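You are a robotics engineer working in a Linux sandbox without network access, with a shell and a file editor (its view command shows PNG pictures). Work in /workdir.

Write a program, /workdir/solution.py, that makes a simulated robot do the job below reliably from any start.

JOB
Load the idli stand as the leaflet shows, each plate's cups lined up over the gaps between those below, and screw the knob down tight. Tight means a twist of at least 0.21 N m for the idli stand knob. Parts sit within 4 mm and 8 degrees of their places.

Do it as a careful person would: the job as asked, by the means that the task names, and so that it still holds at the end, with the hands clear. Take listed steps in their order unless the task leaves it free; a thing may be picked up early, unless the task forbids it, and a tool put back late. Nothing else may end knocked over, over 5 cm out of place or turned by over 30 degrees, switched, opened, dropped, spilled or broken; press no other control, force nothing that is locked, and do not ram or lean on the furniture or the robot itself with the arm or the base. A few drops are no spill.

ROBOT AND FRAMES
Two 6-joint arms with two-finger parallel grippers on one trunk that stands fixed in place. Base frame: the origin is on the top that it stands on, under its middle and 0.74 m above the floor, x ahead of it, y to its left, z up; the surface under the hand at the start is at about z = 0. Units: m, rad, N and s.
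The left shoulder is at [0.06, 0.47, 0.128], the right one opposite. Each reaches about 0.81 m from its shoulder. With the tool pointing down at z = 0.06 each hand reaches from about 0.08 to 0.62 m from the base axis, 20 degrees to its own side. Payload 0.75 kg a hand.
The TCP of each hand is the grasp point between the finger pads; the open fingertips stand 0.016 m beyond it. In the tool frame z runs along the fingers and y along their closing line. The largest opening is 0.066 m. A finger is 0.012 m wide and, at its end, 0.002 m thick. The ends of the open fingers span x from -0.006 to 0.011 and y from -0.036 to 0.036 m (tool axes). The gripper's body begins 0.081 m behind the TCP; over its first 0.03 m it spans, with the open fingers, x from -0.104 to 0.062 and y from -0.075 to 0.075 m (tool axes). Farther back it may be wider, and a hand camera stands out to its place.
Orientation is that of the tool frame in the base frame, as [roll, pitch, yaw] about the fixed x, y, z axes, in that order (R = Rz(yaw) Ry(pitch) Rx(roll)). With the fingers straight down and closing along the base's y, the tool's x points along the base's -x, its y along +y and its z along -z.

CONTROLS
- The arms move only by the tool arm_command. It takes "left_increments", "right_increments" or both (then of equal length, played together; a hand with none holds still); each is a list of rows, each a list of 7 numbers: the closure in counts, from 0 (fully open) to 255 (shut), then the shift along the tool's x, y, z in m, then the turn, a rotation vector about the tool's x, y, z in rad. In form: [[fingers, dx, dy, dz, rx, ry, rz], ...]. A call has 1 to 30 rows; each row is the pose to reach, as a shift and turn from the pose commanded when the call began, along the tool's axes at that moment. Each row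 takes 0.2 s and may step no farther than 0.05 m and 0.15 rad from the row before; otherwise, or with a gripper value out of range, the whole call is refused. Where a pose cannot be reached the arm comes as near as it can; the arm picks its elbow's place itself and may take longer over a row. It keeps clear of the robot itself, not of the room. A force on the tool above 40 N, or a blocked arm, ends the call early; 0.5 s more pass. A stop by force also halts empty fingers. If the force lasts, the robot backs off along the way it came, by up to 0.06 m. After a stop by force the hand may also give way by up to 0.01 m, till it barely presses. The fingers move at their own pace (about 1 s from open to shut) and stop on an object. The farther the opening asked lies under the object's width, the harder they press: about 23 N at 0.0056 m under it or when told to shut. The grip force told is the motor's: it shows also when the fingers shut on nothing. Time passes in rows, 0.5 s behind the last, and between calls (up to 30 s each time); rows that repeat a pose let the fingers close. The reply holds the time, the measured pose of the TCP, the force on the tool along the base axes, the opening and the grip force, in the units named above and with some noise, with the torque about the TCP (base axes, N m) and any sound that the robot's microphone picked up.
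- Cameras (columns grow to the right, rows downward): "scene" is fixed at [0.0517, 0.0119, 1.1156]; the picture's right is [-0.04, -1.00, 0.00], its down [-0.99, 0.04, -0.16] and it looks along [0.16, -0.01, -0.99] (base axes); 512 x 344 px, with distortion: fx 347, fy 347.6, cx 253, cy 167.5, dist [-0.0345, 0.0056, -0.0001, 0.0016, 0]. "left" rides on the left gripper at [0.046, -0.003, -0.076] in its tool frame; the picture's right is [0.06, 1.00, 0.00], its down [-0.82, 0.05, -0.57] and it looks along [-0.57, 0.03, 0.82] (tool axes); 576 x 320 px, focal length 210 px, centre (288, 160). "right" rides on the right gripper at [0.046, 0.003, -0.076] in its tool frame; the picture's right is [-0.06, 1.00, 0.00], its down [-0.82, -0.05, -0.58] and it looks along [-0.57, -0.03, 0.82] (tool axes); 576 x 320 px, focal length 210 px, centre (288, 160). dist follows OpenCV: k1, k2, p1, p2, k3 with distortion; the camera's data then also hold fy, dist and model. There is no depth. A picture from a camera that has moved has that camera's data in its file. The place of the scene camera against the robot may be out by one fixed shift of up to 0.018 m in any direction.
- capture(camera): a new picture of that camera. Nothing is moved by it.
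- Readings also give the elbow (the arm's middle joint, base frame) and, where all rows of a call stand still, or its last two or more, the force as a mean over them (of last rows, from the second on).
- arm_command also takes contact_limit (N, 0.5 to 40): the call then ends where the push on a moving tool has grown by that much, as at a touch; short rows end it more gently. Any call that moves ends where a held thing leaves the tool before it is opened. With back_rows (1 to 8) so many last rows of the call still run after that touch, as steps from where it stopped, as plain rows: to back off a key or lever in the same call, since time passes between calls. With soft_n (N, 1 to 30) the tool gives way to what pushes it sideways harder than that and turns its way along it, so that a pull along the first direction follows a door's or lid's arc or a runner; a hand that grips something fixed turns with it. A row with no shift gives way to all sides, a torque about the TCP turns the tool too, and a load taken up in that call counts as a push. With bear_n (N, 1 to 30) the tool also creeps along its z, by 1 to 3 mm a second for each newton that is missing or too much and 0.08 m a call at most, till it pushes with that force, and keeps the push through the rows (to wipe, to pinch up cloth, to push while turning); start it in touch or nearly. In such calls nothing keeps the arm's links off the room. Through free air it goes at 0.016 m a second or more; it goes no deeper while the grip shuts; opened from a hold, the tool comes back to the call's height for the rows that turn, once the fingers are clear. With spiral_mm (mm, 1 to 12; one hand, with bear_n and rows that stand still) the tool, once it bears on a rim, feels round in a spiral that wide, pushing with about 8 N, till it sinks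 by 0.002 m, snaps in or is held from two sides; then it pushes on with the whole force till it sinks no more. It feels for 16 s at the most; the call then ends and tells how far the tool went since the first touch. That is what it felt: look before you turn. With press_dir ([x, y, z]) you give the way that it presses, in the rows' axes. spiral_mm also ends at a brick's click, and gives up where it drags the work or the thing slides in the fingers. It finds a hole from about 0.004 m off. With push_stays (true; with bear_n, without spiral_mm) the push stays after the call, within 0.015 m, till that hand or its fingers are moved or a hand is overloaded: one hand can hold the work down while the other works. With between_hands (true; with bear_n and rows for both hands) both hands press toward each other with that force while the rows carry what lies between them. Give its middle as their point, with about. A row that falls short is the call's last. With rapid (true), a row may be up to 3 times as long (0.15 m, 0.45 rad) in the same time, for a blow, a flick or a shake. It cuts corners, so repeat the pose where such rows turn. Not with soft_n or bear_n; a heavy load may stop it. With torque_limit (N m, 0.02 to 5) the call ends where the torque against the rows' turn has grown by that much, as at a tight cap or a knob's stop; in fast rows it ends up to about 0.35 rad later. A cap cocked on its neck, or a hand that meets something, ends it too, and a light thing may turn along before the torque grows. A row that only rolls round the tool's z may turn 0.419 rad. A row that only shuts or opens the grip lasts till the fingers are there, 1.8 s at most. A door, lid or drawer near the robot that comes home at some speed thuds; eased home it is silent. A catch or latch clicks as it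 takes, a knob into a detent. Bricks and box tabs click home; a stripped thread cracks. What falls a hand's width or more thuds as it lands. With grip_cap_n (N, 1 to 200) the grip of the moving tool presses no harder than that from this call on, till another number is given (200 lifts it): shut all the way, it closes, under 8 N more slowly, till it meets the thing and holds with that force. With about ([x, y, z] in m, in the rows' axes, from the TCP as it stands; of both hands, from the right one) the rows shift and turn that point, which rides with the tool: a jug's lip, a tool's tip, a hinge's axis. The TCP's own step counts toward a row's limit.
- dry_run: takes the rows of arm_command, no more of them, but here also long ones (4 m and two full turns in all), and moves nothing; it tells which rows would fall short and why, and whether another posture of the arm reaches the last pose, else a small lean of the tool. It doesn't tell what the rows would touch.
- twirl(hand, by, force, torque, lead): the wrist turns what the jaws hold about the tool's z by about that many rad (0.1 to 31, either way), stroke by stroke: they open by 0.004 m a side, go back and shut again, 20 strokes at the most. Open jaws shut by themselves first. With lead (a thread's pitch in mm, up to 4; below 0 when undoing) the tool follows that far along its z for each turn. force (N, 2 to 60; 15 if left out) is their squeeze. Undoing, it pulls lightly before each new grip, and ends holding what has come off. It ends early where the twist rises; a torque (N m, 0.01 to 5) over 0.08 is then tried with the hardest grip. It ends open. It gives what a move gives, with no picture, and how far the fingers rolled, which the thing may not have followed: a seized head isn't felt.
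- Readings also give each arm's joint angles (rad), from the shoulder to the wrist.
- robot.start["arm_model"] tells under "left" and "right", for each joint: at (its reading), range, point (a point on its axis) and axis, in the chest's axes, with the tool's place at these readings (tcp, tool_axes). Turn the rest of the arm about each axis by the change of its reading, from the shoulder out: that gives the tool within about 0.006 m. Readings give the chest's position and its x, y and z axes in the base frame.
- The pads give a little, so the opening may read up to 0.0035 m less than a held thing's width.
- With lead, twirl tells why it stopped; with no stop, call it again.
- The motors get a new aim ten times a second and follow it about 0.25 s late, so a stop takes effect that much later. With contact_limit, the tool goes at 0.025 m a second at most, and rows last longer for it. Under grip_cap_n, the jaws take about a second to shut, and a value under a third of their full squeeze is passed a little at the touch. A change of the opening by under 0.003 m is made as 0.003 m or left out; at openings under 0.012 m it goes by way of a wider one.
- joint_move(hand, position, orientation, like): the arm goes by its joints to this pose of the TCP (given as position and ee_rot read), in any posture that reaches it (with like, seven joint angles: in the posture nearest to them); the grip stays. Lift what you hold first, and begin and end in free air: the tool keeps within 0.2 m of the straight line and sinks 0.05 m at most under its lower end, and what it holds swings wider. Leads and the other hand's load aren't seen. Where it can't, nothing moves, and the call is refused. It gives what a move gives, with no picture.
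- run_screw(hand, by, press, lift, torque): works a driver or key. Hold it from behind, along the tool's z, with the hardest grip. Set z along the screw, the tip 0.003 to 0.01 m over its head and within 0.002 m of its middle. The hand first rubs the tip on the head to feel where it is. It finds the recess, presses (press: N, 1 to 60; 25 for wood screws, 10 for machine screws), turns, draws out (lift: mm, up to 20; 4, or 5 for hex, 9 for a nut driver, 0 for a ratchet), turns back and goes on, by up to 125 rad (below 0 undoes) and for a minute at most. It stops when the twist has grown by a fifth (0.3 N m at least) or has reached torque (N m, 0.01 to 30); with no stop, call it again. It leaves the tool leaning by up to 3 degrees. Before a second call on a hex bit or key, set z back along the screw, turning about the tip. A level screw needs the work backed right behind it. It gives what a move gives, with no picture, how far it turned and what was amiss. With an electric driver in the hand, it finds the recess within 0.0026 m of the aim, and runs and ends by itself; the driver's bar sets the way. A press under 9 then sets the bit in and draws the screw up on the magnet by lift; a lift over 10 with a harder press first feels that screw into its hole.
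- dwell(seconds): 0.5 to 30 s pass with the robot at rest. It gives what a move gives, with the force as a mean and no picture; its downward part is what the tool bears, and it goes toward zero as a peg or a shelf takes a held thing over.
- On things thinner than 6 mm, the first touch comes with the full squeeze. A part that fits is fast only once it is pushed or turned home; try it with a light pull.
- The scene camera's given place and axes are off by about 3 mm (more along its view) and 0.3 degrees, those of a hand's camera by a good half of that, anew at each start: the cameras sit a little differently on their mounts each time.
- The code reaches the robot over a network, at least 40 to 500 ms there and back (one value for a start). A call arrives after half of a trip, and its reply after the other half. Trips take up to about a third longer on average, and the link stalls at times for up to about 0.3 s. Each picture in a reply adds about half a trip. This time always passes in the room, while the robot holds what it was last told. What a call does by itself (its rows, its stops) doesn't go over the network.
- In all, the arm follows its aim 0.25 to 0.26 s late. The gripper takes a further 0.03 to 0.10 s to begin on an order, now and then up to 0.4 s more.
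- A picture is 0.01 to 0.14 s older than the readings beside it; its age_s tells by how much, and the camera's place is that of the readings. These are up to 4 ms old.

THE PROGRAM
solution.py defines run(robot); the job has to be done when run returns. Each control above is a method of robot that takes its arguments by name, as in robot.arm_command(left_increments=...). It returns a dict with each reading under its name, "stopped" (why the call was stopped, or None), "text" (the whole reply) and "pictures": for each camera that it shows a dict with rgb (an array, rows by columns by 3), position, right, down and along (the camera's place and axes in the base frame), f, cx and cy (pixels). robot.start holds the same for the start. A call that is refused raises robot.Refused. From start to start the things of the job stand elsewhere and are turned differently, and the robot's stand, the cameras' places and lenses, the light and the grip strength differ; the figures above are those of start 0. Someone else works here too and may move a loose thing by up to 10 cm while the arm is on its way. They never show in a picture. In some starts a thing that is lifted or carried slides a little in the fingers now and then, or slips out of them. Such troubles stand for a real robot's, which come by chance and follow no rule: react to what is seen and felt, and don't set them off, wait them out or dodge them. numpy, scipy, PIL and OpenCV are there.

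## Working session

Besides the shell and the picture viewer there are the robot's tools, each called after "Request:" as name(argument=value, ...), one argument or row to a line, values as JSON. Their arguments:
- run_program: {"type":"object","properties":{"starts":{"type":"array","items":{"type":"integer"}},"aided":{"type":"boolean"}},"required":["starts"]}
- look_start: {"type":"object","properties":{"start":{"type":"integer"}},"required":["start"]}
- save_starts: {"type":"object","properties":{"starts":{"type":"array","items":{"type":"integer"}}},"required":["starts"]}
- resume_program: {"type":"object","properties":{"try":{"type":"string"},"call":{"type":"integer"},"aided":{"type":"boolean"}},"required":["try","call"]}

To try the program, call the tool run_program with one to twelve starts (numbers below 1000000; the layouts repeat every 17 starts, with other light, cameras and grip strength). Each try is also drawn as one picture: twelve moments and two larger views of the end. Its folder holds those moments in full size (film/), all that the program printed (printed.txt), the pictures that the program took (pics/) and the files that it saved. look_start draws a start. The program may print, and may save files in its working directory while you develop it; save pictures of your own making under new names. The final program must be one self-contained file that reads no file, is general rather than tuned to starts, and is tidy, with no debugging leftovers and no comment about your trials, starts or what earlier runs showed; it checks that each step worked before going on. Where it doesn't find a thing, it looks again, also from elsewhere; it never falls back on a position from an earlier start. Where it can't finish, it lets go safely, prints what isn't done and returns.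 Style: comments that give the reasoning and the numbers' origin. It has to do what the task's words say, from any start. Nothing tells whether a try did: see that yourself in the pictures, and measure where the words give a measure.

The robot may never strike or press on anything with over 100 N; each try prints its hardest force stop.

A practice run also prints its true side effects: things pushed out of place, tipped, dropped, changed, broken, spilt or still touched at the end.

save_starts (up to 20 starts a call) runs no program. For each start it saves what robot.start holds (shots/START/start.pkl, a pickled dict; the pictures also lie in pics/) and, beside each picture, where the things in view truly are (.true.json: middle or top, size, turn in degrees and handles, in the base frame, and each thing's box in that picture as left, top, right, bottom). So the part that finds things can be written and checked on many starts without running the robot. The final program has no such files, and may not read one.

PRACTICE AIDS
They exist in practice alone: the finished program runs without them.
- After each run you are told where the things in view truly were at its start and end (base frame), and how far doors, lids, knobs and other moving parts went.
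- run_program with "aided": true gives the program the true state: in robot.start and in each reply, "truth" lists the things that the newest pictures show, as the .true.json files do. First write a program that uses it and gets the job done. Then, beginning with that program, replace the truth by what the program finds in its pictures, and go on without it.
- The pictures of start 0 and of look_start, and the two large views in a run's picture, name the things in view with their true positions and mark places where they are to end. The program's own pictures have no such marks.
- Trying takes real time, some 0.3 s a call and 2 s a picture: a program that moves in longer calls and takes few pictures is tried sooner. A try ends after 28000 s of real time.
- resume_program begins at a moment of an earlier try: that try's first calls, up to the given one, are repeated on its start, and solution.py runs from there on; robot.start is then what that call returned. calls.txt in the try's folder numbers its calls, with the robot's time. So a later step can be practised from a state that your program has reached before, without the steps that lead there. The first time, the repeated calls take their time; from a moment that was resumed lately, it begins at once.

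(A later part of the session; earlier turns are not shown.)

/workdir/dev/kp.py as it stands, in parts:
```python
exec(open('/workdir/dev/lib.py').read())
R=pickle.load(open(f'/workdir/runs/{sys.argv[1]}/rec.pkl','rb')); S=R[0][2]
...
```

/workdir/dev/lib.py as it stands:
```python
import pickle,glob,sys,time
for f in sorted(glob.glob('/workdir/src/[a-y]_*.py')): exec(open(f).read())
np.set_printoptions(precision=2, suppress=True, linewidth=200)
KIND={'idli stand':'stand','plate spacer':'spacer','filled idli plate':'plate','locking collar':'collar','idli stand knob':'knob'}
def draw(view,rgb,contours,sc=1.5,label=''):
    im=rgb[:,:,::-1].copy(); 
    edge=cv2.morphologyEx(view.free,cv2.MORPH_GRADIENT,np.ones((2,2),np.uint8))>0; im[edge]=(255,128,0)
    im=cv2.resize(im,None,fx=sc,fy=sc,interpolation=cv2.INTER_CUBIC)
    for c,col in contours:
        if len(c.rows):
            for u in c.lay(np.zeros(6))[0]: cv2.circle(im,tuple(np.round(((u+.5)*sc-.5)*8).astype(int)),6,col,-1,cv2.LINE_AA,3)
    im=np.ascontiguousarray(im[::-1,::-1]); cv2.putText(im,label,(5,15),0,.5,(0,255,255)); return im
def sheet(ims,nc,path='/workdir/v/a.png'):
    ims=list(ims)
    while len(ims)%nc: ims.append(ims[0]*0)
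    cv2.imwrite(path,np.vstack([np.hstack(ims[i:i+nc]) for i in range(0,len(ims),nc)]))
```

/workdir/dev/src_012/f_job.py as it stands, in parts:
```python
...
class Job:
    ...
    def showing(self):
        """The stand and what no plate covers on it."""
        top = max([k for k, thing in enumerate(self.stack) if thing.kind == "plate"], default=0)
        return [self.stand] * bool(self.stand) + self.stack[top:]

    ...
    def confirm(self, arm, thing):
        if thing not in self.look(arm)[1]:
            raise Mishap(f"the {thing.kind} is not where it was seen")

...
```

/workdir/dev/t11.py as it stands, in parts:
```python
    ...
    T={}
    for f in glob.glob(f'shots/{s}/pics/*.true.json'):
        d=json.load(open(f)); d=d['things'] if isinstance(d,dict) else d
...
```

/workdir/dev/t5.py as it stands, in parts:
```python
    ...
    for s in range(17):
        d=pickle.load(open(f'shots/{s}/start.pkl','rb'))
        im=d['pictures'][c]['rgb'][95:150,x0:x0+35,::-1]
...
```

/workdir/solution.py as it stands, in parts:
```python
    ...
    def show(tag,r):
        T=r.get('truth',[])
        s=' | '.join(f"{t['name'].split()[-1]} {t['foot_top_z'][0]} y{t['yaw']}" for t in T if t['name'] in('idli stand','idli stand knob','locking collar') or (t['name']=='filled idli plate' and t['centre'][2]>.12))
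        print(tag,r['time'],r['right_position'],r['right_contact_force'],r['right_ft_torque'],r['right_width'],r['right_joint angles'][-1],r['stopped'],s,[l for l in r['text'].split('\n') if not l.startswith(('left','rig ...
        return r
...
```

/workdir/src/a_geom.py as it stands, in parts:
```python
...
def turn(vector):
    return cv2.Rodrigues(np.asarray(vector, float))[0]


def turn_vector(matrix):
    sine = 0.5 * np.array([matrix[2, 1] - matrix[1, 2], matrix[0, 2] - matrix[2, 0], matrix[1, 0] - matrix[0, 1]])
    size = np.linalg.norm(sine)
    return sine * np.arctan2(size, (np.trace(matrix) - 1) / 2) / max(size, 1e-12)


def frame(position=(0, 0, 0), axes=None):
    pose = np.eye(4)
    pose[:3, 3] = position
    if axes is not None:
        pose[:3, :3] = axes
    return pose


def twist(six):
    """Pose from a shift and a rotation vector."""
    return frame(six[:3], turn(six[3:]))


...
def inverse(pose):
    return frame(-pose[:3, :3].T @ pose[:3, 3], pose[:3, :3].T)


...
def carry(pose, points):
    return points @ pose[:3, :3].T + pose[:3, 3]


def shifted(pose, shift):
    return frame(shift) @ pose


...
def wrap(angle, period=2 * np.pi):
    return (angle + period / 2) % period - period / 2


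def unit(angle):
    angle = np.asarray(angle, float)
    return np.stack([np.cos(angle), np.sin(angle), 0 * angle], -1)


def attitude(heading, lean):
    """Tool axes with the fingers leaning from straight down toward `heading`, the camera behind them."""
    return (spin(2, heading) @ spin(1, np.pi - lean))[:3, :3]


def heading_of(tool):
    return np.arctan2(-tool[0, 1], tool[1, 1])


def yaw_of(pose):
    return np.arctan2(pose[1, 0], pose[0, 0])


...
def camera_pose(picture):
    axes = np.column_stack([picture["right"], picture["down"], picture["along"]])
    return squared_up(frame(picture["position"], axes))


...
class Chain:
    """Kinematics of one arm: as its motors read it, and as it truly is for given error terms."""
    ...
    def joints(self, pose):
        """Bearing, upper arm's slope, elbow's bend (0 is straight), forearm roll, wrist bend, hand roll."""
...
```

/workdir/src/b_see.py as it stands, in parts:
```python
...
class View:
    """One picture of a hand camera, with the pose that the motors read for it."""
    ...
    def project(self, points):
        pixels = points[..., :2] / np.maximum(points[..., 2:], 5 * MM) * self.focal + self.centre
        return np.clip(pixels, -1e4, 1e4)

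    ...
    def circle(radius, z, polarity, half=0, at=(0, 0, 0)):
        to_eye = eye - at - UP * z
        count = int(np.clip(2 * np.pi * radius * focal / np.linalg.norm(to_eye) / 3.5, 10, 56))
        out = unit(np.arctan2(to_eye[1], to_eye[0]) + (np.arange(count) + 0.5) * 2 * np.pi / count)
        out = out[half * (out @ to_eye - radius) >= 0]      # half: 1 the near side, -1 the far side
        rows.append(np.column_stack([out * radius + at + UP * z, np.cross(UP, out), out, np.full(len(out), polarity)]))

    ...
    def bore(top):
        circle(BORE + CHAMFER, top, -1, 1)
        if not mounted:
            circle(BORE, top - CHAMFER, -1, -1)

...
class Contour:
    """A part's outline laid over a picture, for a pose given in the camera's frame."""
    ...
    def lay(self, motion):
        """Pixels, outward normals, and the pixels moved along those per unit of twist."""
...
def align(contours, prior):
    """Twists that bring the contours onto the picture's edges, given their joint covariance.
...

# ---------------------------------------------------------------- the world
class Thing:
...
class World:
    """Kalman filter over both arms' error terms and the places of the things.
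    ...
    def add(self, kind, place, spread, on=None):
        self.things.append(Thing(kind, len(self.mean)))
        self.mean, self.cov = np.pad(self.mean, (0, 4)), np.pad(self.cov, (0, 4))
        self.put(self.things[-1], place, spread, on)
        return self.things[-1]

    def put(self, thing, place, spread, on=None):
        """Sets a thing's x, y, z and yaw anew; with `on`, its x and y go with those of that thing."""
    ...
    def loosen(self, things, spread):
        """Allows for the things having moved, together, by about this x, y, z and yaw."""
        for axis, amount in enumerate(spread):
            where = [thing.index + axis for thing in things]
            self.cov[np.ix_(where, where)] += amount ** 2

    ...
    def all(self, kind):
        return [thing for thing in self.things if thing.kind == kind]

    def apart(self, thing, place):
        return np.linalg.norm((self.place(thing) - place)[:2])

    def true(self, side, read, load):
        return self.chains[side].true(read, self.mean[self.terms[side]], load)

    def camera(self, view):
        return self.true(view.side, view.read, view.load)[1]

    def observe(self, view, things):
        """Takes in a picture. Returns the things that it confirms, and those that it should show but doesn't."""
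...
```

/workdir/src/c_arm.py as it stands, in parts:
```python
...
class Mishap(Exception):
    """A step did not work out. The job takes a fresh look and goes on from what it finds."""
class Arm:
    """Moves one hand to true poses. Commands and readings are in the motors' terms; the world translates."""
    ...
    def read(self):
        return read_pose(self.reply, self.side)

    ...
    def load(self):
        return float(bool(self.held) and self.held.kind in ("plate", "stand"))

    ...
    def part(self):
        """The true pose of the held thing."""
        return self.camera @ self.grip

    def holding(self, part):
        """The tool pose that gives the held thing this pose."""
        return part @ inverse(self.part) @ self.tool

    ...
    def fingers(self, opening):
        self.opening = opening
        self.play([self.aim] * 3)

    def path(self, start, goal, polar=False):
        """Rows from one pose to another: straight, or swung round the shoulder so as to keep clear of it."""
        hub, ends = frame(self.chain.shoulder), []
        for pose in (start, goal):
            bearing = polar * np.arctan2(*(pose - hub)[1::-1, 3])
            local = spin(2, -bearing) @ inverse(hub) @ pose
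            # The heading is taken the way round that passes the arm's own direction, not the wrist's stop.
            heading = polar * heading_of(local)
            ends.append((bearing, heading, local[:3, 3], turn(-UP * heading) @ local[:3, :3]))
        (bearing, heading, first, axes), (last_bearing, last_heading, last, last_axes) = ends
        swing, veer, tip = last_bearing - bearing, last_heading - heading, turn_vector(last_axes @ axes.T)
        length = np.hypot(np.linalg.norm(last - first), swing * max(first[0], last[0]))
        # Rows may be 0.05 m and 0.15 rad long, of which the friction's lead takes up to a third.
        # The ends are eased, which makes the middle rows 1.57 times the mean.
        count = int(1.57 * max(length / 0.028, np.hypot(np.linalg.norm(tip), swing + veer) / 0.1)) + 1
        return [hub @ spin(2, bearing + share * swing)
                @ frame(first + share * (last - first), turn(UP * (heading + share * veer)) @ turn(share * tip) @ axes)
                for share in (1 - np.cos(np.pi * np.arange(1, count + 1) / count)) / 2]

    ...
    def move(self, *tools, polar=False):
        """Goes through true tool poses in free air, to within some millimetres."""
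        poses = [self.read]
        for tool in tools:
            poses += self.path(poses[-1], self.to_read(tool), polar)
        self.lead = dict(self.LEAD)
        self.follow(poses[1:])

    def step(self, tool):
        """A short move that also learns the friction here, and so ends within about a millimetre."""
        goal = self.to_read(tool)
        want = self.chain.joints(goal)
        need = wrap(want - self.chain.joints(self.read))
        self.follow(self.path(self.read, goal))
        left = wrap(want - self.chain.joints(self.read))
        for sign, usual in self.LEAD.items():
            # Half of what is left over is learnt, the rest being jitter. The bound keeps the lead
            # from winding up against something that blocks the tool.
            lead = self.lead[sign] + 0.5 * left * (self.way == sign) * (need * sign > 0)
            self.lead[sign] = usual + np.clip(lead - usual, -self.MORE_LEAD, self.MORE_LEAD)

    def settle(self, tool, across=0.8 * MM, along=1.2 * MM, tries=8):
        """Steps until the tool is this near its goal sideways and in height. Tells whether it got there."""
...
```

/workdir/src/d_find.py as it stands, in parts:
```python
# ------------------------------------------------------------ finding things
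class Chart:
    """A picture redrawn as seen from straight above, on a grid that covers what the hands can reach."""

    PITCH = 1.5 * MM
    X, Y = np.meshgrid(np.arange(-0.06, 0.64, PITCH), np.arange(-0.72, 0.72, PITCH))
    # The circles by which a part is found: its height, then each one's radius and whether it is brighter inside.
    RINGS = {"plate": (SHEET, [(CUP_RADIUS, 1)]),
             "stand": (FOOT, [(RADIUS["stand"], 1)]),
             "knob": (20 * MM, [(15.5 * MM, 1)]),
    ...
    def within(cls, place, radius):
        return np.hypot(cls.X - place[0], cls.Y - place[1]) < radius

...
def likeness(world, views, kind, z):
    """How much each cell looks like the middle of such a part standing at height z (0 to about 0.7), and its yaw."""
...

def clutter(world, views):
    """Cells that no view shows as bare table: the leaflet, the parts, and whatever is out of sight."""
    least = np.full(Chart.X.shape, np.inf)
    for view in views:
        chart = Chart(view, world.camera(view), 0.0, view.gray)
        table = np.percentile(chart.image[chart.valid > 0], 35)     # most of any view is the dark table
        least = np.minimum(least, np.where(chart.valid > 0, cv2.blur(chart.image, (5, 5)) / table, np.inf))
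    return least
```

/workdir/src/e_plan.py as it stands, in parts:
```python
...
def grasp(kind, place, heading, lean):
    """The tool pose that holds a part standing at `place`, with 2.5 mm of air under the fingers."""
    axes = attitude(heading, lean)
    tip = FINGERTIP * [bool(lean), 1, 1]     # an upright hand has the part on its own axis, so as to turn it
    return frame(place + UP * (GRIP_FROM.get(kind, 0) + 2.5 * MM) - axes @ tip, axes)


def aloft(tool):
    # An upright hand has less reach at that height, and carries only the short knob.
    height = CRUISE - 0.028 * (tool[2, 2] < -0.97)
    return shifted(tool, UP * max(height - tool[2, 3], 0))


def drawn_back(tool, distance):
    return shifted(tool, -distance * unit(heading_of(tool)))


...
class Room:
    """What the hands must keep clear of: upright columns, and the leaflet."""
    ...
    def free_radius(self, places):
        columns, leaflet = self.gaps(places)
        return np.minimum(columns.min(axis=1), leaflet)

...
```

```bash
cd /workdir; git init -q 2>/dev/null; rm src/f_job.py; cat > src/f_scene.py <<'E'


# ------------------------------------------------------------- what is where
class Scene:
    """Finds the things with the hand cameras and keeps track of them."""

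    # Where a hand looks from: x, y toward its own side, z, heading toward its own side, lean (m, degrees).
    # The second round is for what the first has not shown.
    ROUNDS = ([(0.20, 0.42, 0.30, -20, 0), (0.30, 0.42, 0.30, 0, -20), (0.30, 0.20, 0.30, -20, -20),
               (0.20, 0.20, 0.30, -50, 0), (0.15, 0.20, 0.28, -90, -15), (0.25, 0.25, 0.26, -45, 15)],
              [(0.28, 0.52, 0.25, 20, -20), (0.36, 0.30, 0.25, -10, -20), (0.38, 0.14, 0.25, -70, -5),
               (0.24, 0.14, 0.25, -135, -10), (0.12, 0.14, 0.25, -40, -10), (0.14, 0.28, 0.25, -140, -20),
               (0.28, 0.30, 0.25, -170, -10)])
    REST = (0.22, 0.37, 0.27, -75, 5)     # out of the other hand's way, with the stand in view

    def __init__(self, robot):
        self.world = World({side: Chain(robot.start, side) for side in ("left", "right")})
        self.arms = [Arm(robot, side, self.world) for side in self.world.chains]
        self.parked = []
        self.stand = None
        self.stack = []          # the parts on the rod, from below
        self.leaflet = None      # distance from the leaflet, on the chart's grid
        self.surveyed = False

    def loose(self, kind=None):
        """The parts on the table, those nearest to the stand first."""
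        taken = [self.stand] + self.stack + [arm.held for arm in self.arms]
        things = [thing for thing in self.world.things if thing not in taken and kind in (None, thing.kind)]
        return sorted(things, key=lambda thing: self.stand and self.world.apart(thing, self.rod)) if self.stand else things

    def plates(self):
        return [thing for thing in self.stack if thing.kind == "plate"]

    @property
    def rod(self):
        return self.world.place(self.stand) * [1, 1, 0]

    @property
    def marker(self):
        """What shows best where the stand is: its top plate, or else its own disc."""
        return ([self.stand] + self.plates())[-1]

    def showing(self):
        """The stand and what no plate covers on it."""
        if not self.stand or any(arm.held is self.stand for arm in self.arms):
            return []
        return [self.stand] + self.stack[self.stack.index(self.marker) if self.plates() else 0:]

    def room(self, level=None, without=()):
        loose = [thing for thing in self.loose() if thing not in without]
        return Room(self.world, self.leaflet, loose, None if level is None else self.stand, level)

    def view(self, arm):
        view = arm.look()
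        from_world = inverse(self.world.camera(view))
        view.blinds += [(from_world @ self.world.pose(plate) @ frame(UP * SHEET), RADIUS["plate"] + 2 * MM)
                        for plate in self.plates()]
        return view

    def look(self, arm):
        """Takes a picture and learns from it. Returns it and the things that it confirms."""
        view = self.view(arm)
        seen, missed = self.world.observe(view, self.loose() + self.showing())
        for thing in seen + missed:
            thing.misses = 0 if thing in seen else thing.misses + 1
        return view, seen

    def confirm(self, arm, thing):
        # A second picture, in case the grain spoilt the first.
        if not any(thing in self.look(arm)[1] for _ in range(2)):
            raise Mishap(f"the {thing.kind} is not where it was seen")

    def watch_stand(self, arm):
        """Has the resting hand make sure that the stand has stayed; a held plate hides it from `arm`."""
        other, = (other for other in self.arms if other is not arm)
        trial = copy.copy(self.world)     # from that far off it can tell a move, but not refine the place
        trial.cov = trial.cov.copy()
        trial.loosen([self.marker], [4 * MM, 4 * MM, 0, 0.05])
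        _, missed = trial.observe(self.view(other), [self.marker])
        if missed or trial.apart(self.marker, self.world.place(self.marker)) > 6 * MM:
            raise Mishap("the stand is not where it was seen")

    def go_to_outlook(self, arm, outlook):
        x, y, z, heading, lean = outlook
        sign = np.sign(arm.chain.shoulder[1])
        arm.opening = Arm.FULL_OPENING
        arm.move(frame([x, sign * y, z], attitude(sign * heading * DEG, lean * DEG)), polar=True)

    def hand_over(self, arm=None):
        """Gives the table to this arm: any other goes to its rest."""
        for other in self.arms:
            if other is not arm and other not in self.parked:
                other.rise()
                self.go_to_outlook(other, self.REST)
        self.parked = [other for other in self.arms if other is not arm]

    def lacking(self):
        return [kind for kind in RADIUS if len(self.world.all(kind)) < max(ORDER.count(kind), 1)]

    def survey(self):
        """Forgets the loose parts and finds them afresh."""
        world, views, sightings = self.world, [], 0
        world.things = [thing for thing in world.things if thing not in self.loose()]
        self.hand_over()
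        for outlooks in self.ROUNDS:
            for arm in self.arms:
                self.hand_over(arm)
                for outlook in outlooks:
                    self.go_to_outlook(arm, outlook)
                    view, seen = self.look(arm)
                    views.append(view)
                    sightings += self.marker in seen
                    # Plates are found at once: they calibrate the arm for the pictures to come.
                    self.find("plate", views[-1:])
            if self.stand and (sightings < 3 or self.marker.misses > 1):
                self.find_stand_again(views)
            for kind in ("plate", "stand", "knob", "collar", "spacer"):
                self.find(kind, views)
            if not self.lacking():
                break
        if not self.stand:
            raise Mishap("the stand was not found")
        if self.leaflet is None:
            self.leaflet = leaflet_distance(world, views)
        self.surveyed = True

    def find(self, kind, views):
        world = self.world
        if kind not in self.lacking():
            return
        score, yaw = likeness(world, views, kind, 0.0)
        for thing in world.things:
            score[Chart.within(world.place(thing), 0.8 * (RADIUS[thing.kind] + RADIUS[kind]))] = 0
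        while kind in self.lacking() and score.max() > LIKELY:
            cell = score.argmax()
            score[Chart.within(Chart.place(cell), 1.6 * RADIUS[kind])] = 0
            spread = [0.02, 0.02, 0.1 * MM, 0.08] if kind == "plate" else [3 * MM, 3 * MM, 0.1 * MM, 0.0]
            thing = world.add(kind, [*Chart.place(cell), yaw.flat[cell]], spread)
            if not sum(len(world.observe(view, [thing])[0]) for view in views):
                world.things.remove(thing)
            elif kind == "stand":
                self.stand = thing

    def find_stand_again(self, views):
        world, marker = self.world, self.marker
        score, yaw = likeness(world, views, marker.kind, world.place(marker)[2])
        score[~Chart.within(self.rod, 0.13)] = 0     # nobody moves it by more than 10 cm
        cell = score.argmax()
        if score.max() < LIKELY:
            raise Mishap("the stand was not found again")
        self.stand_moved(Chart.place(cell) - self.rod, yaw.flat[cell] - world.yaw(marker))
        for view in views:
            view.blinds = []
            world.observe(view, [marker])

    def stand_moved(self, shift, turned=0.0):
        for thing in [self.stand] + self.stack:
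            self.world.mean[thing.index:thing.index + 4] += [*shift[:2], 0, turned]
        self.world.loosen([self.stand] + self.stack, [3 * MM, 3 * MM, 0, 0.05])
E
cat > src/g_job.py <<'E'


# ------------------------------------------------------------------ the job
class Job(Scene):
    ROOMY, NARROW = 0.7, 0.3     # merits: what a chosen spot must have, and what is worth avoiding
    # Farther than this from the shoulder, an upright hand over the rod has the arm nearly straight.
    KNOB_REACH = 0.505
    # Offsets tried if a bore misses the rod. The chamfers take up 2.3 mm, so these leave no gap.
    SEARCH = [np.zeros(3), *(2.5 * MM * unit(np.arange(6) * 60 * DEG)), *(5 * MM * unit(np.arange(10) * 36 * DEG))]

    def __init__(self, robot):
        super().__init__(robot)
        self.tight = False

    # ---- choosing
    def gap_yaw(self, level):
        """The yaw that puts a plate's cups over the gaps below. The lowest plate is set square to the robot."""
        return self.world.yaw(self.stack[level - 2]) + QUARTER / 2 if level > 1 else 0.0

    def best_seat(self, arm, level, grip):
        """Merit and axes of the best way to hold a part on its seat, given its pose in the tool frame."""
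        room, kind = self.room(), ORDER[level]
        yaws = self.gap_yaw(level) + np.arange(4) * QUARTER if kind == "plate" else np.arange(24) * 15 * DEG
        seats = [frame(self.rod + UP * SEATS[level], turn(UP * yaw)) for yaw in yaws]
        return max(((room.merit(arm.chain, seat @ inverse(grip), kind), seat[:3, :3]) for seat in seats),
                   key=lambda option: option[0])

    def best_way(self, thing, pose, room, leans=(LEAN,), arms=None, level=None):
        """The best way to put a hand round a thing at `pose`; with `level`, such that it can go on to that seat."""
        ways = []
        for arm in arms or self.arms:
            for lean in leans:
                onward = 1.0 if level is None else None
                for k in range(48):
                    # A plate's hub is narrowest 22.5 degrees from the cups. Held otherwise, it may turn in the fingers.
                    heading = yaw_of(pose) + (k + 3) * 7.5 * DEG
                    tool = grasp(thing.kind, pose[:3, 3], heading, lean)
                    merit = room.merit(arm.chain, tool, thing.kind)
                    if merit > 0:
                        if onward is None or thing.kind == "plate" and level is not None:
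                            onward = self.best_seat(arm, level, inverse(tool) @ pose)[0]
                        merit = 0.9 * min(merit, onward) + 0.1 * min(max(merit, onward), 2 * min(merit, onward))
                        merit *= 0.6 if thing.kind == "plate" and k % 6 else 1.0
                    ways.append(Way(merit, arm, heading, lean))
        return max(ways, key=lambda way: way.merit)

    def turns(self):
        """The loose parts with their levels, in order. Those nearest to the stand go first, while there is room."""
        waiting = {kind: self.loose(kind) for kind in ORDER}
        return [(waiting[kind].pop(0), level) for level, kind in enumerate(ORDER)
                if level >= len(self.stack) and waiting[kind]]

    def way_to_seat(self, thing, level, pose=None):
        """The best way to take a part when its turn has come."""
        room = self.room(level, [thing] + [other for other, earlier in self.turns() if earlier < level])
        pose = self.world.pose(thing) if pose is None else pose
        return self.best_way(thing, pose, room, [LEAN * (thing.kind != "knob")], level=level)

    def free_spot(self, thing, level, arm, lean):
        """The nearest free spot where this hand can leave the thing, and from where it can be taken in its turn."""
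        room, place = self.room(len(self.stack), [thing]), self.world.place(thing)
        spots = np.array([[x, y, 0] for x in np.arange(0.10, 0.43, 0.02) for y in np.arange(-0.36, 0.37, 0.02)])
        spots = spots[(room.free_radius(spots) > RADIUS[thing.kind] + 0.025)
                      & (np.linalg.norm(spots - self.rod, axis=1) > 0.19)]
        for spot in spots[np.argsort(np.linalg.norm(spots - place, axis=1))][:60]:
            way = self.best_way(thing, frame(spot), room, [lean], [arm])
            if way.merit > self.ROOMY and self.way_to_seat(thing, level, frame(spot)).merit > self.ROOMY:
                return spot, way.heading
        return None

    def knob_reach(self, places):
        return np.min([np.linalg.norm((places - arm.chain.shoulder)[..., :2], axis=-1) for arm in self.arms], axis=0)

    def spot_for_stand(self):
        """Where the stand had best be for screwing the knob on: within 36 mm of its place, unless that won't do."""
        shifts = np.arange(0, 0.14, 4 * MM)[:, None, None] * unit(np.arange(36) * 10 * DEG)
        spots = self.rod + shifts.reshape(-1, 3)
        moved, reach = np.linalg.norm(spots - self.rod, axis=1), self.knob_reach(spots) - self.KNOB_REACH
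        cost = np.maximum(reach, 0) + 10 * np.maximum(reach - 0.018, 0) + 0.1 * moved + 2 * np.maximum(moved - 0.036, 0)
        # A plate on the stand must not reach far over those that still lie on the table.
        need = RADIUS["plate" if self.plates() else "stand"] + 8 * MM
        blocked = self.room().free_radius(spots) < need
        for plate in self.loose("plate"):
            blocked |= np.linalg.norm(spots - self.world.place(plate), axis=1) < 0.16
        return spots[np.argmin(cost + (blocked & (moved > 0)))]

    # ---- handling
    def take(self, thing, way):
        world, arm, kind = self.world, way.arm, thing.kind

        def above(rise):
            return grasp(kind, world.place(thing) + UP * rise, way.heading, way.lean)

        self.hand_over(arm)
        arm.opening = Arm.FULL_OPENING
        arm.move(aloft(above(0)), polar=True)
        arm.move(above(0.045))
        self.confirm(arm, thing)
        arm.opening = GRIP_WIDTH[kind] + PLAY
        arm.settle(above(0.022), 2 * MM, 3 * MM)
        arm.step(above(0.012))
        self.confirm(arm, thing)
        arm.step(above(0.006))
        arm.step(above(0.0025))
        if not arm.settle(above(0), 1.2 * MM):
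            raise Mishap(f"the fingers did not get round the {kind}")
        arm.fingers(0.0)
        if not arm.fits(kind):
            raise Mishap(f"the fingers did not close on the {kind}")
        arm.held, arm.grip = thing, inverse(arm.camera) @ world.pose(thing)

    def lift(self, arm):
        tool = shifted(arm.tool, UP * 0.012)
        arm.step(tool)
        # It must rise clear of the plates on the stand.
        away = (arm.part[:3, 3] - self.rod) * [1, 1, 0]
        need = (RADIUS["plate"] + RADIUS[arm.held.kind] + 0.025) * bool(self.plates())
        tool = shifted(tool, away * max(need / np.linalg.norm(away) - 1, 0) + UP * 0.02)
        arm.move(tool)
        self.check_grip(arm)
        arm.rise()

    def check_grip(self, arm):
        """Makes sure that the part is still held, and finds how it lies in the fingers now."""
        if not arm.fits(arm.held.kind):
            raise Mishap(f"the {arm.held.kind} is no longer in the fingers")
        view, _ = self.look(arm)
        arm.grip = refit(view, arm.held, arm.grip, inverse(arm.camera) @ arm.tool)

    def let_go(self, arm):
        """Opens the fingers and raises them just over the thing."""
        kind, arm.held = arm.held.kind, None
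        arm.fingers(GRIP_WIDTH[kind] + PLAY)
        arm.move(shifted(arm.tool, UP * 0.025))
        arm.fingers(Arm.FULL_OPENING)

    def lower(self, arm, spot, heading):
        """Stands the held thing on the table, level however it lies in the fingers."""
        def at(height):
            turned = heading - heading_of(arm.holding(frame()))
            return arm.holding(frame(spot + UP * height, turn(UP * turned)))

        if arm.held is not self.stand:
            arm.move(aloft(at(0)), polar=True)
            arm.move(at(0.03))
            self.check_grip(arm)
            arm.step(at(0.015))
        for height in (8 * MM, 3 * MM):
            arm.step(at(height))
        arm.settle(at(0), 3 * MM, tries=3)

    def set_down(self, arm, spot, heading):
        thing = arm.held
        self.lower(arm, spot, heading)
        self.world.put(thing, [*arm.part[:2, 3], 0, yaw_of(arm.part)], [2 * MM, 2 * MM, 0.1 * MM, 0.05])
        self.let_go(arm)
        self.confirm(arm, thing)
        arm.rise()

    def move_aside(self, thing, level):
        """Takes a small part to where the hand will get at it. Tells whether that could be done."""
        room, pose = self.room(len(self.stack), [thing]), self.world.pose(thing)
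        way = self.best_way(thing, pose, room, [LEAN, FAR_LEAN] + [0] * (thing.kind == "knob"))
        goal = way.merit > 0 and self.free_spot(thing, level, way.arm, way.lean)
        if goal:
            self.take(thing, way)
            self.lift(way.arm)
            self.set_down(way.arm, *goal)
        return bool(goal)

    def shift_stand(self, spot):
        way = self.best_way(self.stand, frame(self.rod), self.room())
        arm = way.arm
        self.take(self.stand, way)
        arm.step(shifted(arm.tool, UP * 8 * MM))
        self.lower(arm, spot, way.heading)
        self.stand_moved(arm.part[:3, 3] - self.rod)
        self.let_go(arm)
        self.inspect(arm, self.marker)

    def inspect(self, arm, thing):
        """From a hand that is over the stand: looks, backs off and looks again. The thing must show."""
        seen = self.look(arm)[1]
        arm.rise()
        arm.move(drawn_back(arm.tool, 0.08))
        if thing not in seen + self.look(arm)[1]:
            raise Mishap(f"the {thing.kind} is not seen on the stand")

    def sink(self, arm, poses):
        """Goes down through the poses. Tells whether the hand got to the last."""
        for pose in poses:
            for _ in range(3):
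                arm.step(pose)
                if (arm.tool - pose)[2, 3] < 1.5 * MM:
                    break
            else:
                return False
        return True

    def thread(self, arm):
        """Brings the held part's bore onto the rod. Returns the tool pose that holds it there, by its height."""
        level, kind = len(self.stack), arm.held.kind
        merit, axes = self.best_seat(arm, level, inverse(arm.tool) @ arm.part)
        if merit <= 0:
            raise Mishap(f"the {kind} has slid too far in the fingers")
        over = HEIGHT["stand"] - HUB_FROM * (kind == "plate")     # where the bore meets the rod's tip
        aside = self.SEARCH[0]

        def at(height):
            return arm.holding(frame(self.rod + aside + UP * height, axes))

        arm.move(drawn_back(aloft(at(over + 16 * MM)), 0.11), polar=True)
        self.check_grip(arm)
        self.watch_stand(arm)
        arm.move(aloft(at(over + 16 * MM)))
        arm.step(at(over + 14 * MM))
        for aside in self.SEARCH:
            self.check_grip(arm)
            arm.step(at(over + 9 * MM))
            arm.step(at(over + 5 * MM))
            self.check_grip(arm)
            arm.settle(at(over + 3 * MM), along=1.5 * MM)
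            # The knob's thread begins 5 mm up its bore.
            if self.sink(arm, [at(over - depth * MM) for depth in ((0, 2, 4) if kind == "knob" else (0, 3, 7))]):
                arm.held.mounted = True
                return at
            arm.move(at(over + 12 * MM))
        raise Mishap(f"the {kind} did not find the rod")

    def seat(self, arm, at):
        """Guides a threaded part down to its seat and leaves it there."""
        thing, level = arm.held, len(self.stack)
        # At the lowest seat the hand's housing would meet the rod's tip, so that spacer drops the last bit.
        housing = carry(at(SEATS[level]), HOUSING)
        end = SEATS[level] + max(HEIGHT["stand"] - housing[:, 2].min(), 0.5 * MM)
        heights = np.arange(arm.part[2, 3] - 8 * MM, end + 7 * MM, -14 * MM)
        if not self.sink(arm, [at(height) for height in (*heights, end + 4 * MM)]):
            raise Mishap(f"the {thing.kind} did not go down the rod")
        self.check_grip(arm)
        if not self.sink(arm, [at(end + 2 * MM), at(end)]):
            raise Mishap(f"the {thing.kind} did not reach its seat")
        self.stacked(thing, yaw_of(arm.part))
        self.let_go(arm)
        self.inspect(arm, thing)

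    def stacked(self, thing, yaw):
        height = SEATS[len(self.stack)]
        self.world.loosen([self.stand] + self.stack, [1.5 * MM, 1.5 * MM, 0, 0.01])
        self.world.put(thing, [*self.rod[:2], height, yaw], [0.4 * MM, 0.4 * MM, 0.7 * MM, 0.04], self.stand)
        ([self.stand] + self.stack)[-1].covered = self.stand.covered = height + HEIGHT[thing.kind]
        self.stack.append(thing)
        thing.mounted = True

    def sight_rod(self, way, level):
        """Looks at the stand from the posture in which the hand will come with a plate that hides it."""
        arm = way.arm
        self.hand_over(arm)
        heading = np.arctan2(*(self.rod - arm.chain.shoulder)[1::-1])
        arm.move(drawn_back(aloft(grasp("spacer", self.rod, heading, LEAN)), 0.08), polar=True)
        self.confirm(arm, self.marker)

    def screw(self, arm):
        raise SystemExit

    # ---- the whole
    def advance(self):
        """Does the next thing that needs doing."""
        level = len(self.stack)
        if not self.surveyed or any(thing.misses > 2 for thing in self.loose()):
            return self.survey()
        if level < 9 and self.knob_reach(self.rod) > self.KNOB_REACH + 0.012:
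            spot = self.spot_for_stand()
            if np.linalg.norm(spot - self.rod) > 8 * MM:
                return self.shift_stand(spot)
        for thing, its_level in self.turns():
            if thing.kind != "plate" and self.way_to_seat(thing, its_level).merit < self.NARROW:
                if self.move_aside(thing, its_level):
                    return
        options = [(self.way_to_seat(thing, level), thing) for thing in self.loose(ORDER[level])]
        if not options:
            raise Mishap(f"no {ORDER[level]} was found")
        way, thing = max(options, key=lambda option: min(option[0].merit, self.NARROW))
        if way.merit <= 0:
            raise Mishap(f"no {thing.kind} can be reached")
        if thing.kind == "plate":
            self.sight_rod(way, level)
        self.take(thing, way)
        self.lift(way.arm)
        at = self.thread(way.arm)
        if thing.kind == "knob":
            self.screw(way.arm)
        else:
            self.seat(way.arm, at)

    def work(self):
        while not self.tight:
            self.advance()
E
python - <<'E'
def sub(path,a,b):
    s=open(path).read(); assert s.count(a)==1,(path,a); open(path,'w').write(s.replace(a,b))
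p='/workdir/src/c_arm.py'
sub(p,'''    def step(self, tool):''','''    def rise(self):
        if aloft(self.tool)[2, 3] > self.tool[2, 3] + 0.01:
            self.move(aloft(self.tool))

    def step(self, tool):''')
sub(p,'''    def path(self, start''','''    def fits(self, kind):
        """Whether the shut fingers stand as wide as such a part. The pads give by up to 3.5 mm."""
        return -5.5 * MM < self.width - GRIP_WIDTH[kind] < 4 * MM

    def path(self, start''')
p='/workdir/src/d_find.py'
s=open(p).read(); a=s.index('def clutter')
s=s[:a]+'''def leaflet_distance(world, views):
    """Each cell's distance from the leaflet's foot: from what no view shows as bare table and is no part."""
    least = np.full(Chart.X.shape, np.inf)
    for view in views:
        chart = Chart(view, world.camera(view), 0.0, view.gray)
        table = np.percentile(chart.image[chart.valid > 0], 35)     # most of any view is the dark table
        least = np.minimum(least, np.where(chart.valid > 0, cv2.blur(chart.image, (5, 5)) / table, np.inf))
    bright = np.isfinite(least) & (least > 1.35)
    for thing in world.things:
        bright[Chart.within(world.place(thing), RADIUS[thing.kind] + 0.02)] = False
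    bright = cv2.morphologyEx(bright.astype(np.uint8), cv2.MORPH_OPEN, np.ones((9, 9), np.uint8))
    outside, inside = (cv2.distanceTransform(mask, cv2.DIST_L2, 5) for mask in (1 - bright, bright))
    return Chart.PITCH * (outside - inside)
'''
s=s.replace('''class Chart:''','''LIKELY = 0.38     # a part scores 0.4 to 0.7 in `likeness`; print and reflections stay under 0.35


class Chart:''')
open(p,'w').write(s)
p='/workdir/src/b_see.py'
sub(p,'''# ---------------------------------------------------------------- the world''','''def refit(view, thing, pose, tool):
    """A held part's pose in the camera's frame, found from its last one. `tool` is given in that frame too."""
    view.blinds = []

    def fit(start, spreads):
        for spread in spreads:
            contour = Contour(view, thing, start)
            start = start @ twist(align([contour], np.diag(np.repeat([1.2 * MM, 0.02], 3) * spread) ** 2)[0])
        return contour.support, start

    support, best = fit(pose, (1.0, 0.5))
    return best


# ---------------------------------------------------------------- the world''')
E
cat > dev/wrap.py <<'E'


# ======================================================================== development wrapper
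import pickle, time, traceback, os
np.set_printoptions(precision=2, suppress=True, linewidth=220)
KIND={'idli stand':'stand','plate spacer':'spacer','filled idli plate':'plate','locking collar':'collar','idli stand knob':'knob'}
LOG=open('trace.txt','w'); REC=[]; ST={'n':0,'pic':0,'t':0,'truth':[],'mis':[]}
def L(*a): print(f"[{ST['n']} {ST['t']:.0f}]",*a,file=LOG,flush=True)
class Proxy:
    def __init__(s,r): s.r=r; s.start=r.start; s.Refused=r.Refused; REC.append(('start',{},r.start))
    def __getattr__(s,name):
        def call(**kw):
            ST['n']+=1
            try: out=getattr(s.r,name)(**kw)
            except s.r.Refused as e:
                L('REFUSED',name,e); REC.append((name,kw,str(e))); raise
            ST['t']=out.get('time',ST['t'])
            if out.get('truth'): ST['truth']=out['truth']
            o=dict(out)
            if o.get('pictures'): o['pictures']={c:{**p,'rgb':cv2.imencode('.png',p['rgb'])[1]} for c,p in o['pictures'].items()}
            REC.append((name,kw,o))
            extra=[l for l in out.get('text','').split('\n') if not l.startswith(('left','right','chest','time','stops so far'))]
            if name!='capture' and any(extra): L('TEXT',name,extra)
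            return out
        return call
def hook(cls,name,after=None,before=None):
    f=getattr(cls,name)
    def g(*a,**k):
        if before: before(*a,**k)
        r=f(*a,**k)
        if after: after(r,*a,**k)
        return r
    setattr(cls,name,g)
def F(arm): return np.array(arm.reply[arm.side+'_contact_force'])
def TR(kind,near=None):
    T=[t for t in ST['truth'] if KIND.get(t['name'])==kind]
    if not T: return ''
    t=min(T,key=lambda t:np.linalg.norm(np.array(t['centre'])-near)) if near is not None else T[0]
    return f"<{kind} {t['centre'][:2]} z{t['foot_top_z'][0]} y{t['yaw']} t{t['tilt']}>"
def HT(arm): return TR(arm.held.kind,arm.part[:3,3]+UP*HEIGHT[arm.held.kind]/2) if arm.held else ''
def _step(r,arm,tool): t=arm.tool; L('  step',arm.side[0],'z %.1f'%(tool[2,3]*1e3),'miss',(t-tool)[:3,3]*1e3,turn_vector(t[:3,:3]@tool[:3,:3].T)/DEG,'F',F(arm),'w %.1f'%(arm.width*1e3),HT(arm))
hook(Arm,'step',_step)
hook(Arm,'move',lambda r,arm,*t,**k: L(' move',arm.side[0],t[-1][:3,3]*1e3,'miss',(arm.tool-t[-1])[:3,3]*1e3,'q',arm.chain.joints(arm.read),HT(arm)))
hook(Arm,'fingers',lambda r,arm,o: L(' fingers',arm.side[0],'%.3f'%o,'w %.1f'%(arm.width*1e3),'f',arm.reply[arm.side+'_finger_force']))
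def overlay(view,rgb,cs,label,sc=1.5):
    im=cv2.resize(rgb[:,:,::-1],None,fx=sc,fy=sc,interpolation=cv2.INTER_CUBIC)
    for c,col in cs:
        if len(c.rows):
            for u in c.lay(np.zeros(6))[0]: cv2.circle(im,tuple(int(x) for x in np.round(((u+.5)*sc-.5)*8)),5,col,-1,cv2.LINE_AA,3)
    im=np.ascontiguousarray(im[::-1,::-1]); cv2.putText(im,label,(5,18),0,.6,(0,255,255),2); return im
_vi=View.__init__
def _view(s,picture,*a,**k): _vi(s,picture,*a,**k); s.rgb=picture['rgb']; s.n=ST['n']; ST['view']=s
View.__init__=_view
os.makedirs('ov',exist_ok=True)
_obs=World.observe
def obs(W,view,things):
    job=ST['job']; t0=W.true(view.side,view.read,view.load)[0]; P0=[W.place(t) for t in things]
    seen,miss=_obs(W,view,things)
    if not hasattr(view,'ov'):
        t1=W.true(view.side,view.read,view.load)[0]; cam=W.camera(view)
        def nm(t):
            c=Contour(view,t,inverse(cam)@W.pose(t))
            if len(c.rows): align([c],np.eye(6)*1e-12)
            d=np.linalg.norm(W.place(t)-P0[things.index(t)])*1e3
            return t.kind[:2]+'*'*t.mounted+'%.0f'%(c.support*100)+('(%.1f)'%d if d>0.7 else '')
        L(' look' if W is job.world else ' watch',view.side[0],'dtool',(t1-t0)[:3,3]*1e3,'seen',' '.join(map(nm,seen)),'missed',' '.join(map(nm,miss)))
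        view.ov=[(Contour(view,t,inverse(cam)@W.pose(t)),(0,255,0) if t in seen else (0,0,255)) for t in seen+miss]
        cv2.imwrite(f'ov/{view.n:04d}.jpg',overlay(view,view.rgb,view.ov,f'{view.n} {view.side} L{len(job.stack)}'))
    return seen,miss
World.observe=obs
_cg=Job.check_grip
def cg(job,arm,*a,**k):
    g0=arm.grip; n0=ST['n']
    try: return _cg(job,arm,*a,**k)
    finally:
        if arm.held and ST['n']>n0:
            view=ST['view']; c=Contour(view,arm.held,arm.grip); d=inverse(g0)@arm.grip
            align([c],np.eye(6)*1e-12); inh=inverse(arm.tool)@arm.camera@arm.grip
            L(' grip',arm.held.kind,'d',d[:3,3]*1e3,turn_vector(d[:3,:3])/DEG,'support %.2f n %d'%(c.support,len(c.rows)),'in tool',inh[:3,3]*1e3,'axis',inh[:3,2],'w %.1f'%(arm.width*1e3),'tilt %.1f'%(np.arccos(min(arm.part[2,2],1))/DEG),HT(arm))
            cv2.imwrite(f'ov/{view.n:04d}.jpg',overlay(view,view.rgb,getattr(view,'ov',[])+[(c,(255,0,255))],f'{view.n} {arm.side} L{len(job.stack)} grip'))
Job.check_grip=cg
def state(job):
    W=job.world
    L('STATE',' | '.join(f"{t.kind}{'*'*(t in job.stack)} {(W.place(t)*1e3).round(1)} {W.yaw(t)/DEG%90:.1f}" for t in W.things))
    if ST['truth']: L('TRUTH',' | '.join(f"{KIND[t['name']]} {t['centre'][:2]} {t['foot_top_z'][0]} y{t['yaw']%90} t{t['tilt']}" for t in ST['truth'] if t['name'] in KIND))
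def save(job,tag):
    rs=[a.robot for a in job.arms]
    for a in job.arms: a.robot=None; a.reply={k:v for k,v in a.reply.items() if k!='pictures'}
    pickle.dump(({k:v for k,v in job.__dict__.items() if k not in('world','arms','parked','stand','stack')},
        {k:v for k,v in job.world.__dict__.items() if k not in('chains','things')},{s:c.__dict__ for s,c in job.world.chains.items()},[t.__dict__ for t in job.world.things],
        [{**{k:v for k,v in a.__dict__.items() if k not in('world','chain','held')},'held':job.world.things.index(a.held) if a.held else None} for a in job.arms],
        [job.arms.index(a) for a in job.parked],job.world.things.index(job.stand) if job.stand else None,[job.world.things.index(t) for t in job.stack]),open(f'state_{ST["n"]:04d}_{tag}.pkl','wb'))
    for a,r in zip(job.arms,rs): a.robot=r
def restore(robot,blob):
    J,Wd,C,T,A,P,S,K=pickle.loads(blob)
    def mk(cls,d): o=cls.__new__(cls); o.__dict__.update(d); return o
    W=mk(World,Wd); W.chains={s:mk(Chain,d) for s,d in C.items()}; W.things=[mk(Thing,{**Thing(d['kind'],0).__dict__,**d}) for d in T]
    job=mk(Job,J); job.world=W; job.arms=[mk(Arm,{**d,'robot':robot,'world':W,'chain':W.chains[d['side']],'held':None if d['held'] is None else W.things[d['held']]}) for d in A]
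    job.parked=[job.arms[k] for k in P]; job.stand=None if S is None else W.things[S]; job.stack=[W.things[k] for k in K]; ST['job']=job
    return job
hook(Scene,'__init__',None,lambda job,r: ST.update(job=job))
for n in ('survey','seat','shift_stand','set_down'): hook(Job,n,lambda r,job,*a,**k: state(job),lambda job,*a,n=n,**k: L(n.upper(),len(job.stack),*([a[0]*1e3] if n=='shift_stand' else [a[1]*1e3] if n=='set_down' else [])))
hook(Job,'thread',None,lambda job,*a: L('THREAD',len(job.stack)))
hook(Job,'screw',lambda r,job,*a,**k: state(job),lambda job,*a: (L('SCREW'),save(job,'screw')))
hook(Job,'advance',None,lambda job,*a: save(job,'advance') if len(job.stack) in(9,) else None)
hook(Job,'take',None,lambda job,thing,way,*a,**k: L('TAKE',len(job.stack),way.arm.side,thing.kind,job.world.place(thing)*1e3,'heading %.0f lean %.0f merit %.2f'%(wrap(way.heading)/DEG,way.lean/DEG,way.merit)))
hook(Mishap,'__init__',lambda r,s,*a: (L('MISHAP',*a),ST['mis'].append(f"{ST['n']}:{a[0][:60]}")))
_run=globals().get('run') or (lambda robot: Job(robot).work())
def run(robot):
    t0=time.time()
    try: _run(Proxy(robot))
    except SystemExit: pass
    except Exception: L(traceback.format_exc()); print(traceback.format_exc()[-300:])
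    L('END real %.0f cpu %.0f'%(time.time()-t0,time.process_time())); pickle.dump(REC,open('rec.pkl','wb'))
    print('calls',ST['n'],'t',ST['t'],'level',len(ST['job'].stack))
E
sed -i 's/return sorted(things, key=lambda thing: self.stand and self.world.apart(thing, self.rod)) if self.stand else things/return sorted(things, key=lambda thing: self.world.apart(thing, self.rod) if self.stand else 0)/' src/f_scene.py
dev/build.sh; rm -rf .git
```

```text
1408 solution.py
```

```bash
cd /workdir; cat > dev/plan.py <<'E'
exec(open('dev/lib.py').read())
import json
class R:
    class Refused(Exception): pass
    def joint_move(s,**k): raise s.Refused
for s in map(int,sys.argv[1:]) if len(sys.argv)>1 else range(17):
    r=R(); r.start=pickle.load(open(f'shots/{s}/start.pkl','rb')); J=Job(r); W=J.world
    T={}
    for f in glob.glob(f'shots/{s}/pics/*.true.json'):
        d=json.load(open(f)); d=d['things'] if isinstance(d,dict) else d
        for t in d: T[(t['name'],tuple(t['centre']))]=t
    for t in T.values():
        if t['name'] in KIND:
            th=W.add(KIND[t['name']],[*t['centre'][:2],0,t['yaw']*DEG],[0]*4)
            if th.kind=='stand': J.stand=th
        elif 'leaflet' in t['name']:
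            c=t['centre']; J.leaflet=np.maximum(c[0]-t['size'][1]/2-Chart.X,abs(Chart.Y-c[1])-0.21).astype(np.float32)
    if len(W.all('spacer'))<4: W.add('spacer',[0.2,0.0,0,0],[0]*4) if 0 else W.add('spacer',[0.12,0.2,0,0],[0]*4)
    J.surveyed=True; out=[]; t0=time.time()
    def take(thing,way): way.arm.held=thing; out.append(f"{thing.kind[:2]}:{way.arm.side[0]}{way.merit:.2f}"+(f"/L{way.lean/DEG:.0f}" if abs(way.lean-LEAN)>.01 else ''))
    def shift(spot):
        way=J.best_way(J.stand,frame(J.rod),J.room())
        out.append(f"SHIFT {J.knob_reach(J.rod):.3f}->{J.knob_reach(spot):.3f} by {np.linalg.norm(spot-J.rod)*1e3:.0f} m{way.merit:.2f}"); J.stand_moved(spot-J.rod)
    def set_down(arm,spot,h): out[-1]+=f"=>{np.linalg.norm(spot-W.place(arm.held))*1e3:.0f}mm"; W.put(arm.held,[*spot,0],[0]*4); arm.held=None
    def seat(arm,at): J.stacked(arm.held,J.gap_yaw(len(J.stack)) if arm.held.kind=='plate' else 0); arm.held=None
    def screw(arm): J.tight=True
    J.take,J.shift_stand,J.set_down,J.seat,J.screw=take,shift,set_down,seat,screw
    J.lift=J.thread=J.sight_rod=lambda *a:None
    try:
        for k in range(25):
            if not J.tight: J.advance()
    except Mishap as e: out.append('MISHAP '+str(e))
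    print(s,' '.join(out),'%.0fs'%(time.time()-t0),flush=True)
E
python dev/plan.py
```

```text
0 sp:l0.97 pl:r0.97 sp:l0.88 pl:l0.96 sp:r0.97 pl:r0.96 sp:l0.97 pl:l0.97 co:l0.48 kn:l0.92/L0 3s
1 SHIFT 0.521->0.505 by 16 m1.00 kn:r0.83/L0=>120mm sp:r0.98 pl:r0.96 sp:l0.50 pl:l0.97 sp:r0.97 pl:r0.97 sp:l0.69 pl:l0.96 co:l0.97 kn:r0.80/L0 4s
2 SHIFT 0.524->0.505 by 20 m1.00 sp:r0.10/L46=>123mm kn:r1.00/L0=>72mm sp:l0.86 pl:r0.96 sp:r0.96 pl:l0.97 sp:l0.94 pl:r0.96 sp:r0.97 pl:l0.96 co:l0.82 kn:r0.81/L0 4s
3 sp:r0.92 sp:l0.57/L46=>53mm pl:l0.97 sp:l0.97 pl:r0.96 sp:r0.56 pl:l0.96 sp:r0.97 pl:r0.96 co:r0.97 kn:r0.82/L0 3s
4 sp:l0.97 pl:l0.96 sp:l0.85 pl:r0.97 sp:r0.97 pl:l0.96 sp:l0.73 pl:r0.96 co:l0.97 kn:l0.80/L0 3s
5 sp:l0.82 pl:r0.97 sp:l0.65 pl:l0.97 sp:l0.98 pl:l0.96 sp:r0.96 pl:r0.96 co:l0.97 MISHAP no knob can be reached 40s
6 SHIFT 0.527->0.504 by 24 m1.00 kn:r0.97/L0=>58mm sp:l0.97 pl:r0.97 sp:l0.99 pl:l0.97 sp:r0.61 pl:r0.96 sp:r0.96 pl:l0.96 co:r0.68 kn:r0.81/L0 4s
7 SHIFT 0.530->0.504 by 28 m1.00 sp:l0.02/L46=>40mm co:r1.00=>293mm kn:r0.99/L0=>98mm sp:r0.98 pl:r0.97 sp:l0.74 pl:l0.97 sp:l0.96 pl:r0.96 sp:r0.96 pl:l0.97 co:r0.97 kn:r0.82/L0 5s
8 kn:r1.00/L0=>83mm sp:r0.95 pl:r0.96 sp:r0.97 pl:l0.98 sp:r0.97 pl:r0.96 sp:l0.93 pl:l0.77 co:r0.49 kn:r0.84/L0 4s
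9 SHIFT 0.544->0.508 by 36 m1.00 sp:l0.75 pl:l0.96 sp:l0.67 pl:r0.97 sp:r0.97 pl:l0.96 sp:l0.97 pl:r0.96 co:l0.48 kn:l0.76/L0 3s
10 SHIFT 0.548->0.512 by 36 m1.00 kn:r1.00/L0=>62mm sp:r0.98 pl:r0.97 sp:l0.99 pl:l0.97 sp:r0.96 pl:r0.96 sp:r0.97 pl:l0.96 co:l0.97 kn:r0.71/L0 3s
11 sp:l0.94 pl:r0.96 sp:l0.98 pl:l0.97 sp:r0.97 pl:r0.96 sp:r0.32 pl:l0.97 co:l0.97 kn:r0.96/L0 3s
12 kn:l1.00/L0=>50mm sp:r0.97 pl:r0.96 sp:l0.57 pl:l0.98 sp:l0.99 pl:r0.96 sp:r0.97 pl:l0.96 co:l0.97 kn:r0.91/L0 4s
13 SHIFT 0.524->0.504 by 20 m1.00 sp:r0.97 pl:r0.96 sp:l0.97 pl:l0.97 sp:l0.97 pl:r0.97 sp:l0.97 pl:l0.96 co:r0.81 kn:r0.79/L0 3s
14 sp:l0.97 pl:l0.96 sp:l0.97 pl:r0.97 sp:l0.99 pl:r0.87 sp:r0.97 pl:l0.96 co:l0.97 kn:l0.72/L0 3s
15 SHIFT 0.533->0.505 by 28 m1.00 sp:r0.97 pl:r0.96 kn:l0.73/L46=>188mm sp:l0.97 pl:l0.97 sp:r0.97 pl:l0.96 sp:r0.96 pl:r0.96 co:l0.99 kn:r0.81/L0 12s
16 SHIFT 0.536->0.504 by 32 m1.00 kn:r1.00/L0=>48mm sp:r0.98 pl:r0.97 sp:l0.97 pl:l0.97 sp:l0.97 pl:r0.96 sp:l0.97 pl:l0.95 co:r0.89 kn:r0.82/L0 3s
```

```bash
cd /workdir; cat > dev/mast.py <<'E'
exec(open('dev/lib.py').read())
import json
R=pickle.load(open('runs/012_start16/rec.pkl','rb')); S=R[0][2]
ims=[]
for n in (17,31,15,29):
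    side,p=list(R[n][2]['pictures'].items())[0]; p=dict(p,rgb=cv2.imdecode(p['rgb'],1))
    ch=Chain(S,side); v=View(p,side,ch,.066,0); cam=camera_pose(p)
    im=cv2.resize(np.clip(np.sqrt(p['rgb'][:,:,::-1]/255)*300,0,255).astype(np.uint8),None,fx=1.4,fy=1.4)
    for r,zs,col in((.055,[0],(0,255,255)),(.04,[.05,.15,.25],(0,0,255)),(.02,[.05,.15,.25],(0,255,0))):
        for z in zs:
            for u in v.project(carry(inverse(cam),unit(np.arange(40)*9*DEG)*r+UP*z)): cv2.circle(im,tuple(int(x) for x in u*1.4),1,col,-1)
    ims.append(np.ascontiguousarray(im[::-1,::-1]))
L=[]
for s in(5,7):
    T={}
    for f in glob.glob(f'shots/{s}/pics/*.true.json'):
        d=json.load(open(f)); d=d['things'] if isinstance(d,dict) else d
        for t in d: T[(t['name'],tuple(t['centre']))]=t
    im=np.zeros_like(ims[0]); P=lambda c:(int(403-c[1]*700),int(400-c[0]*700))
    cv2.circle(im,P((0,0)),int(.04*700),(99,99,99),-1)
    for t in T.values():
        if t['name'] in KIND: k=KIND[t['name']]; cv2.circle(im,P(t['centre']),int(RADIUS[k]*700),{'knob':(0,0,255),'collar':(0,255,0),'stand':(255,0,0)}.get(k,(255,255,255)),1)
    ims.append(im)
sheet(ims,2)
E
python dev/mast.py
```

```text
(no output)
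```

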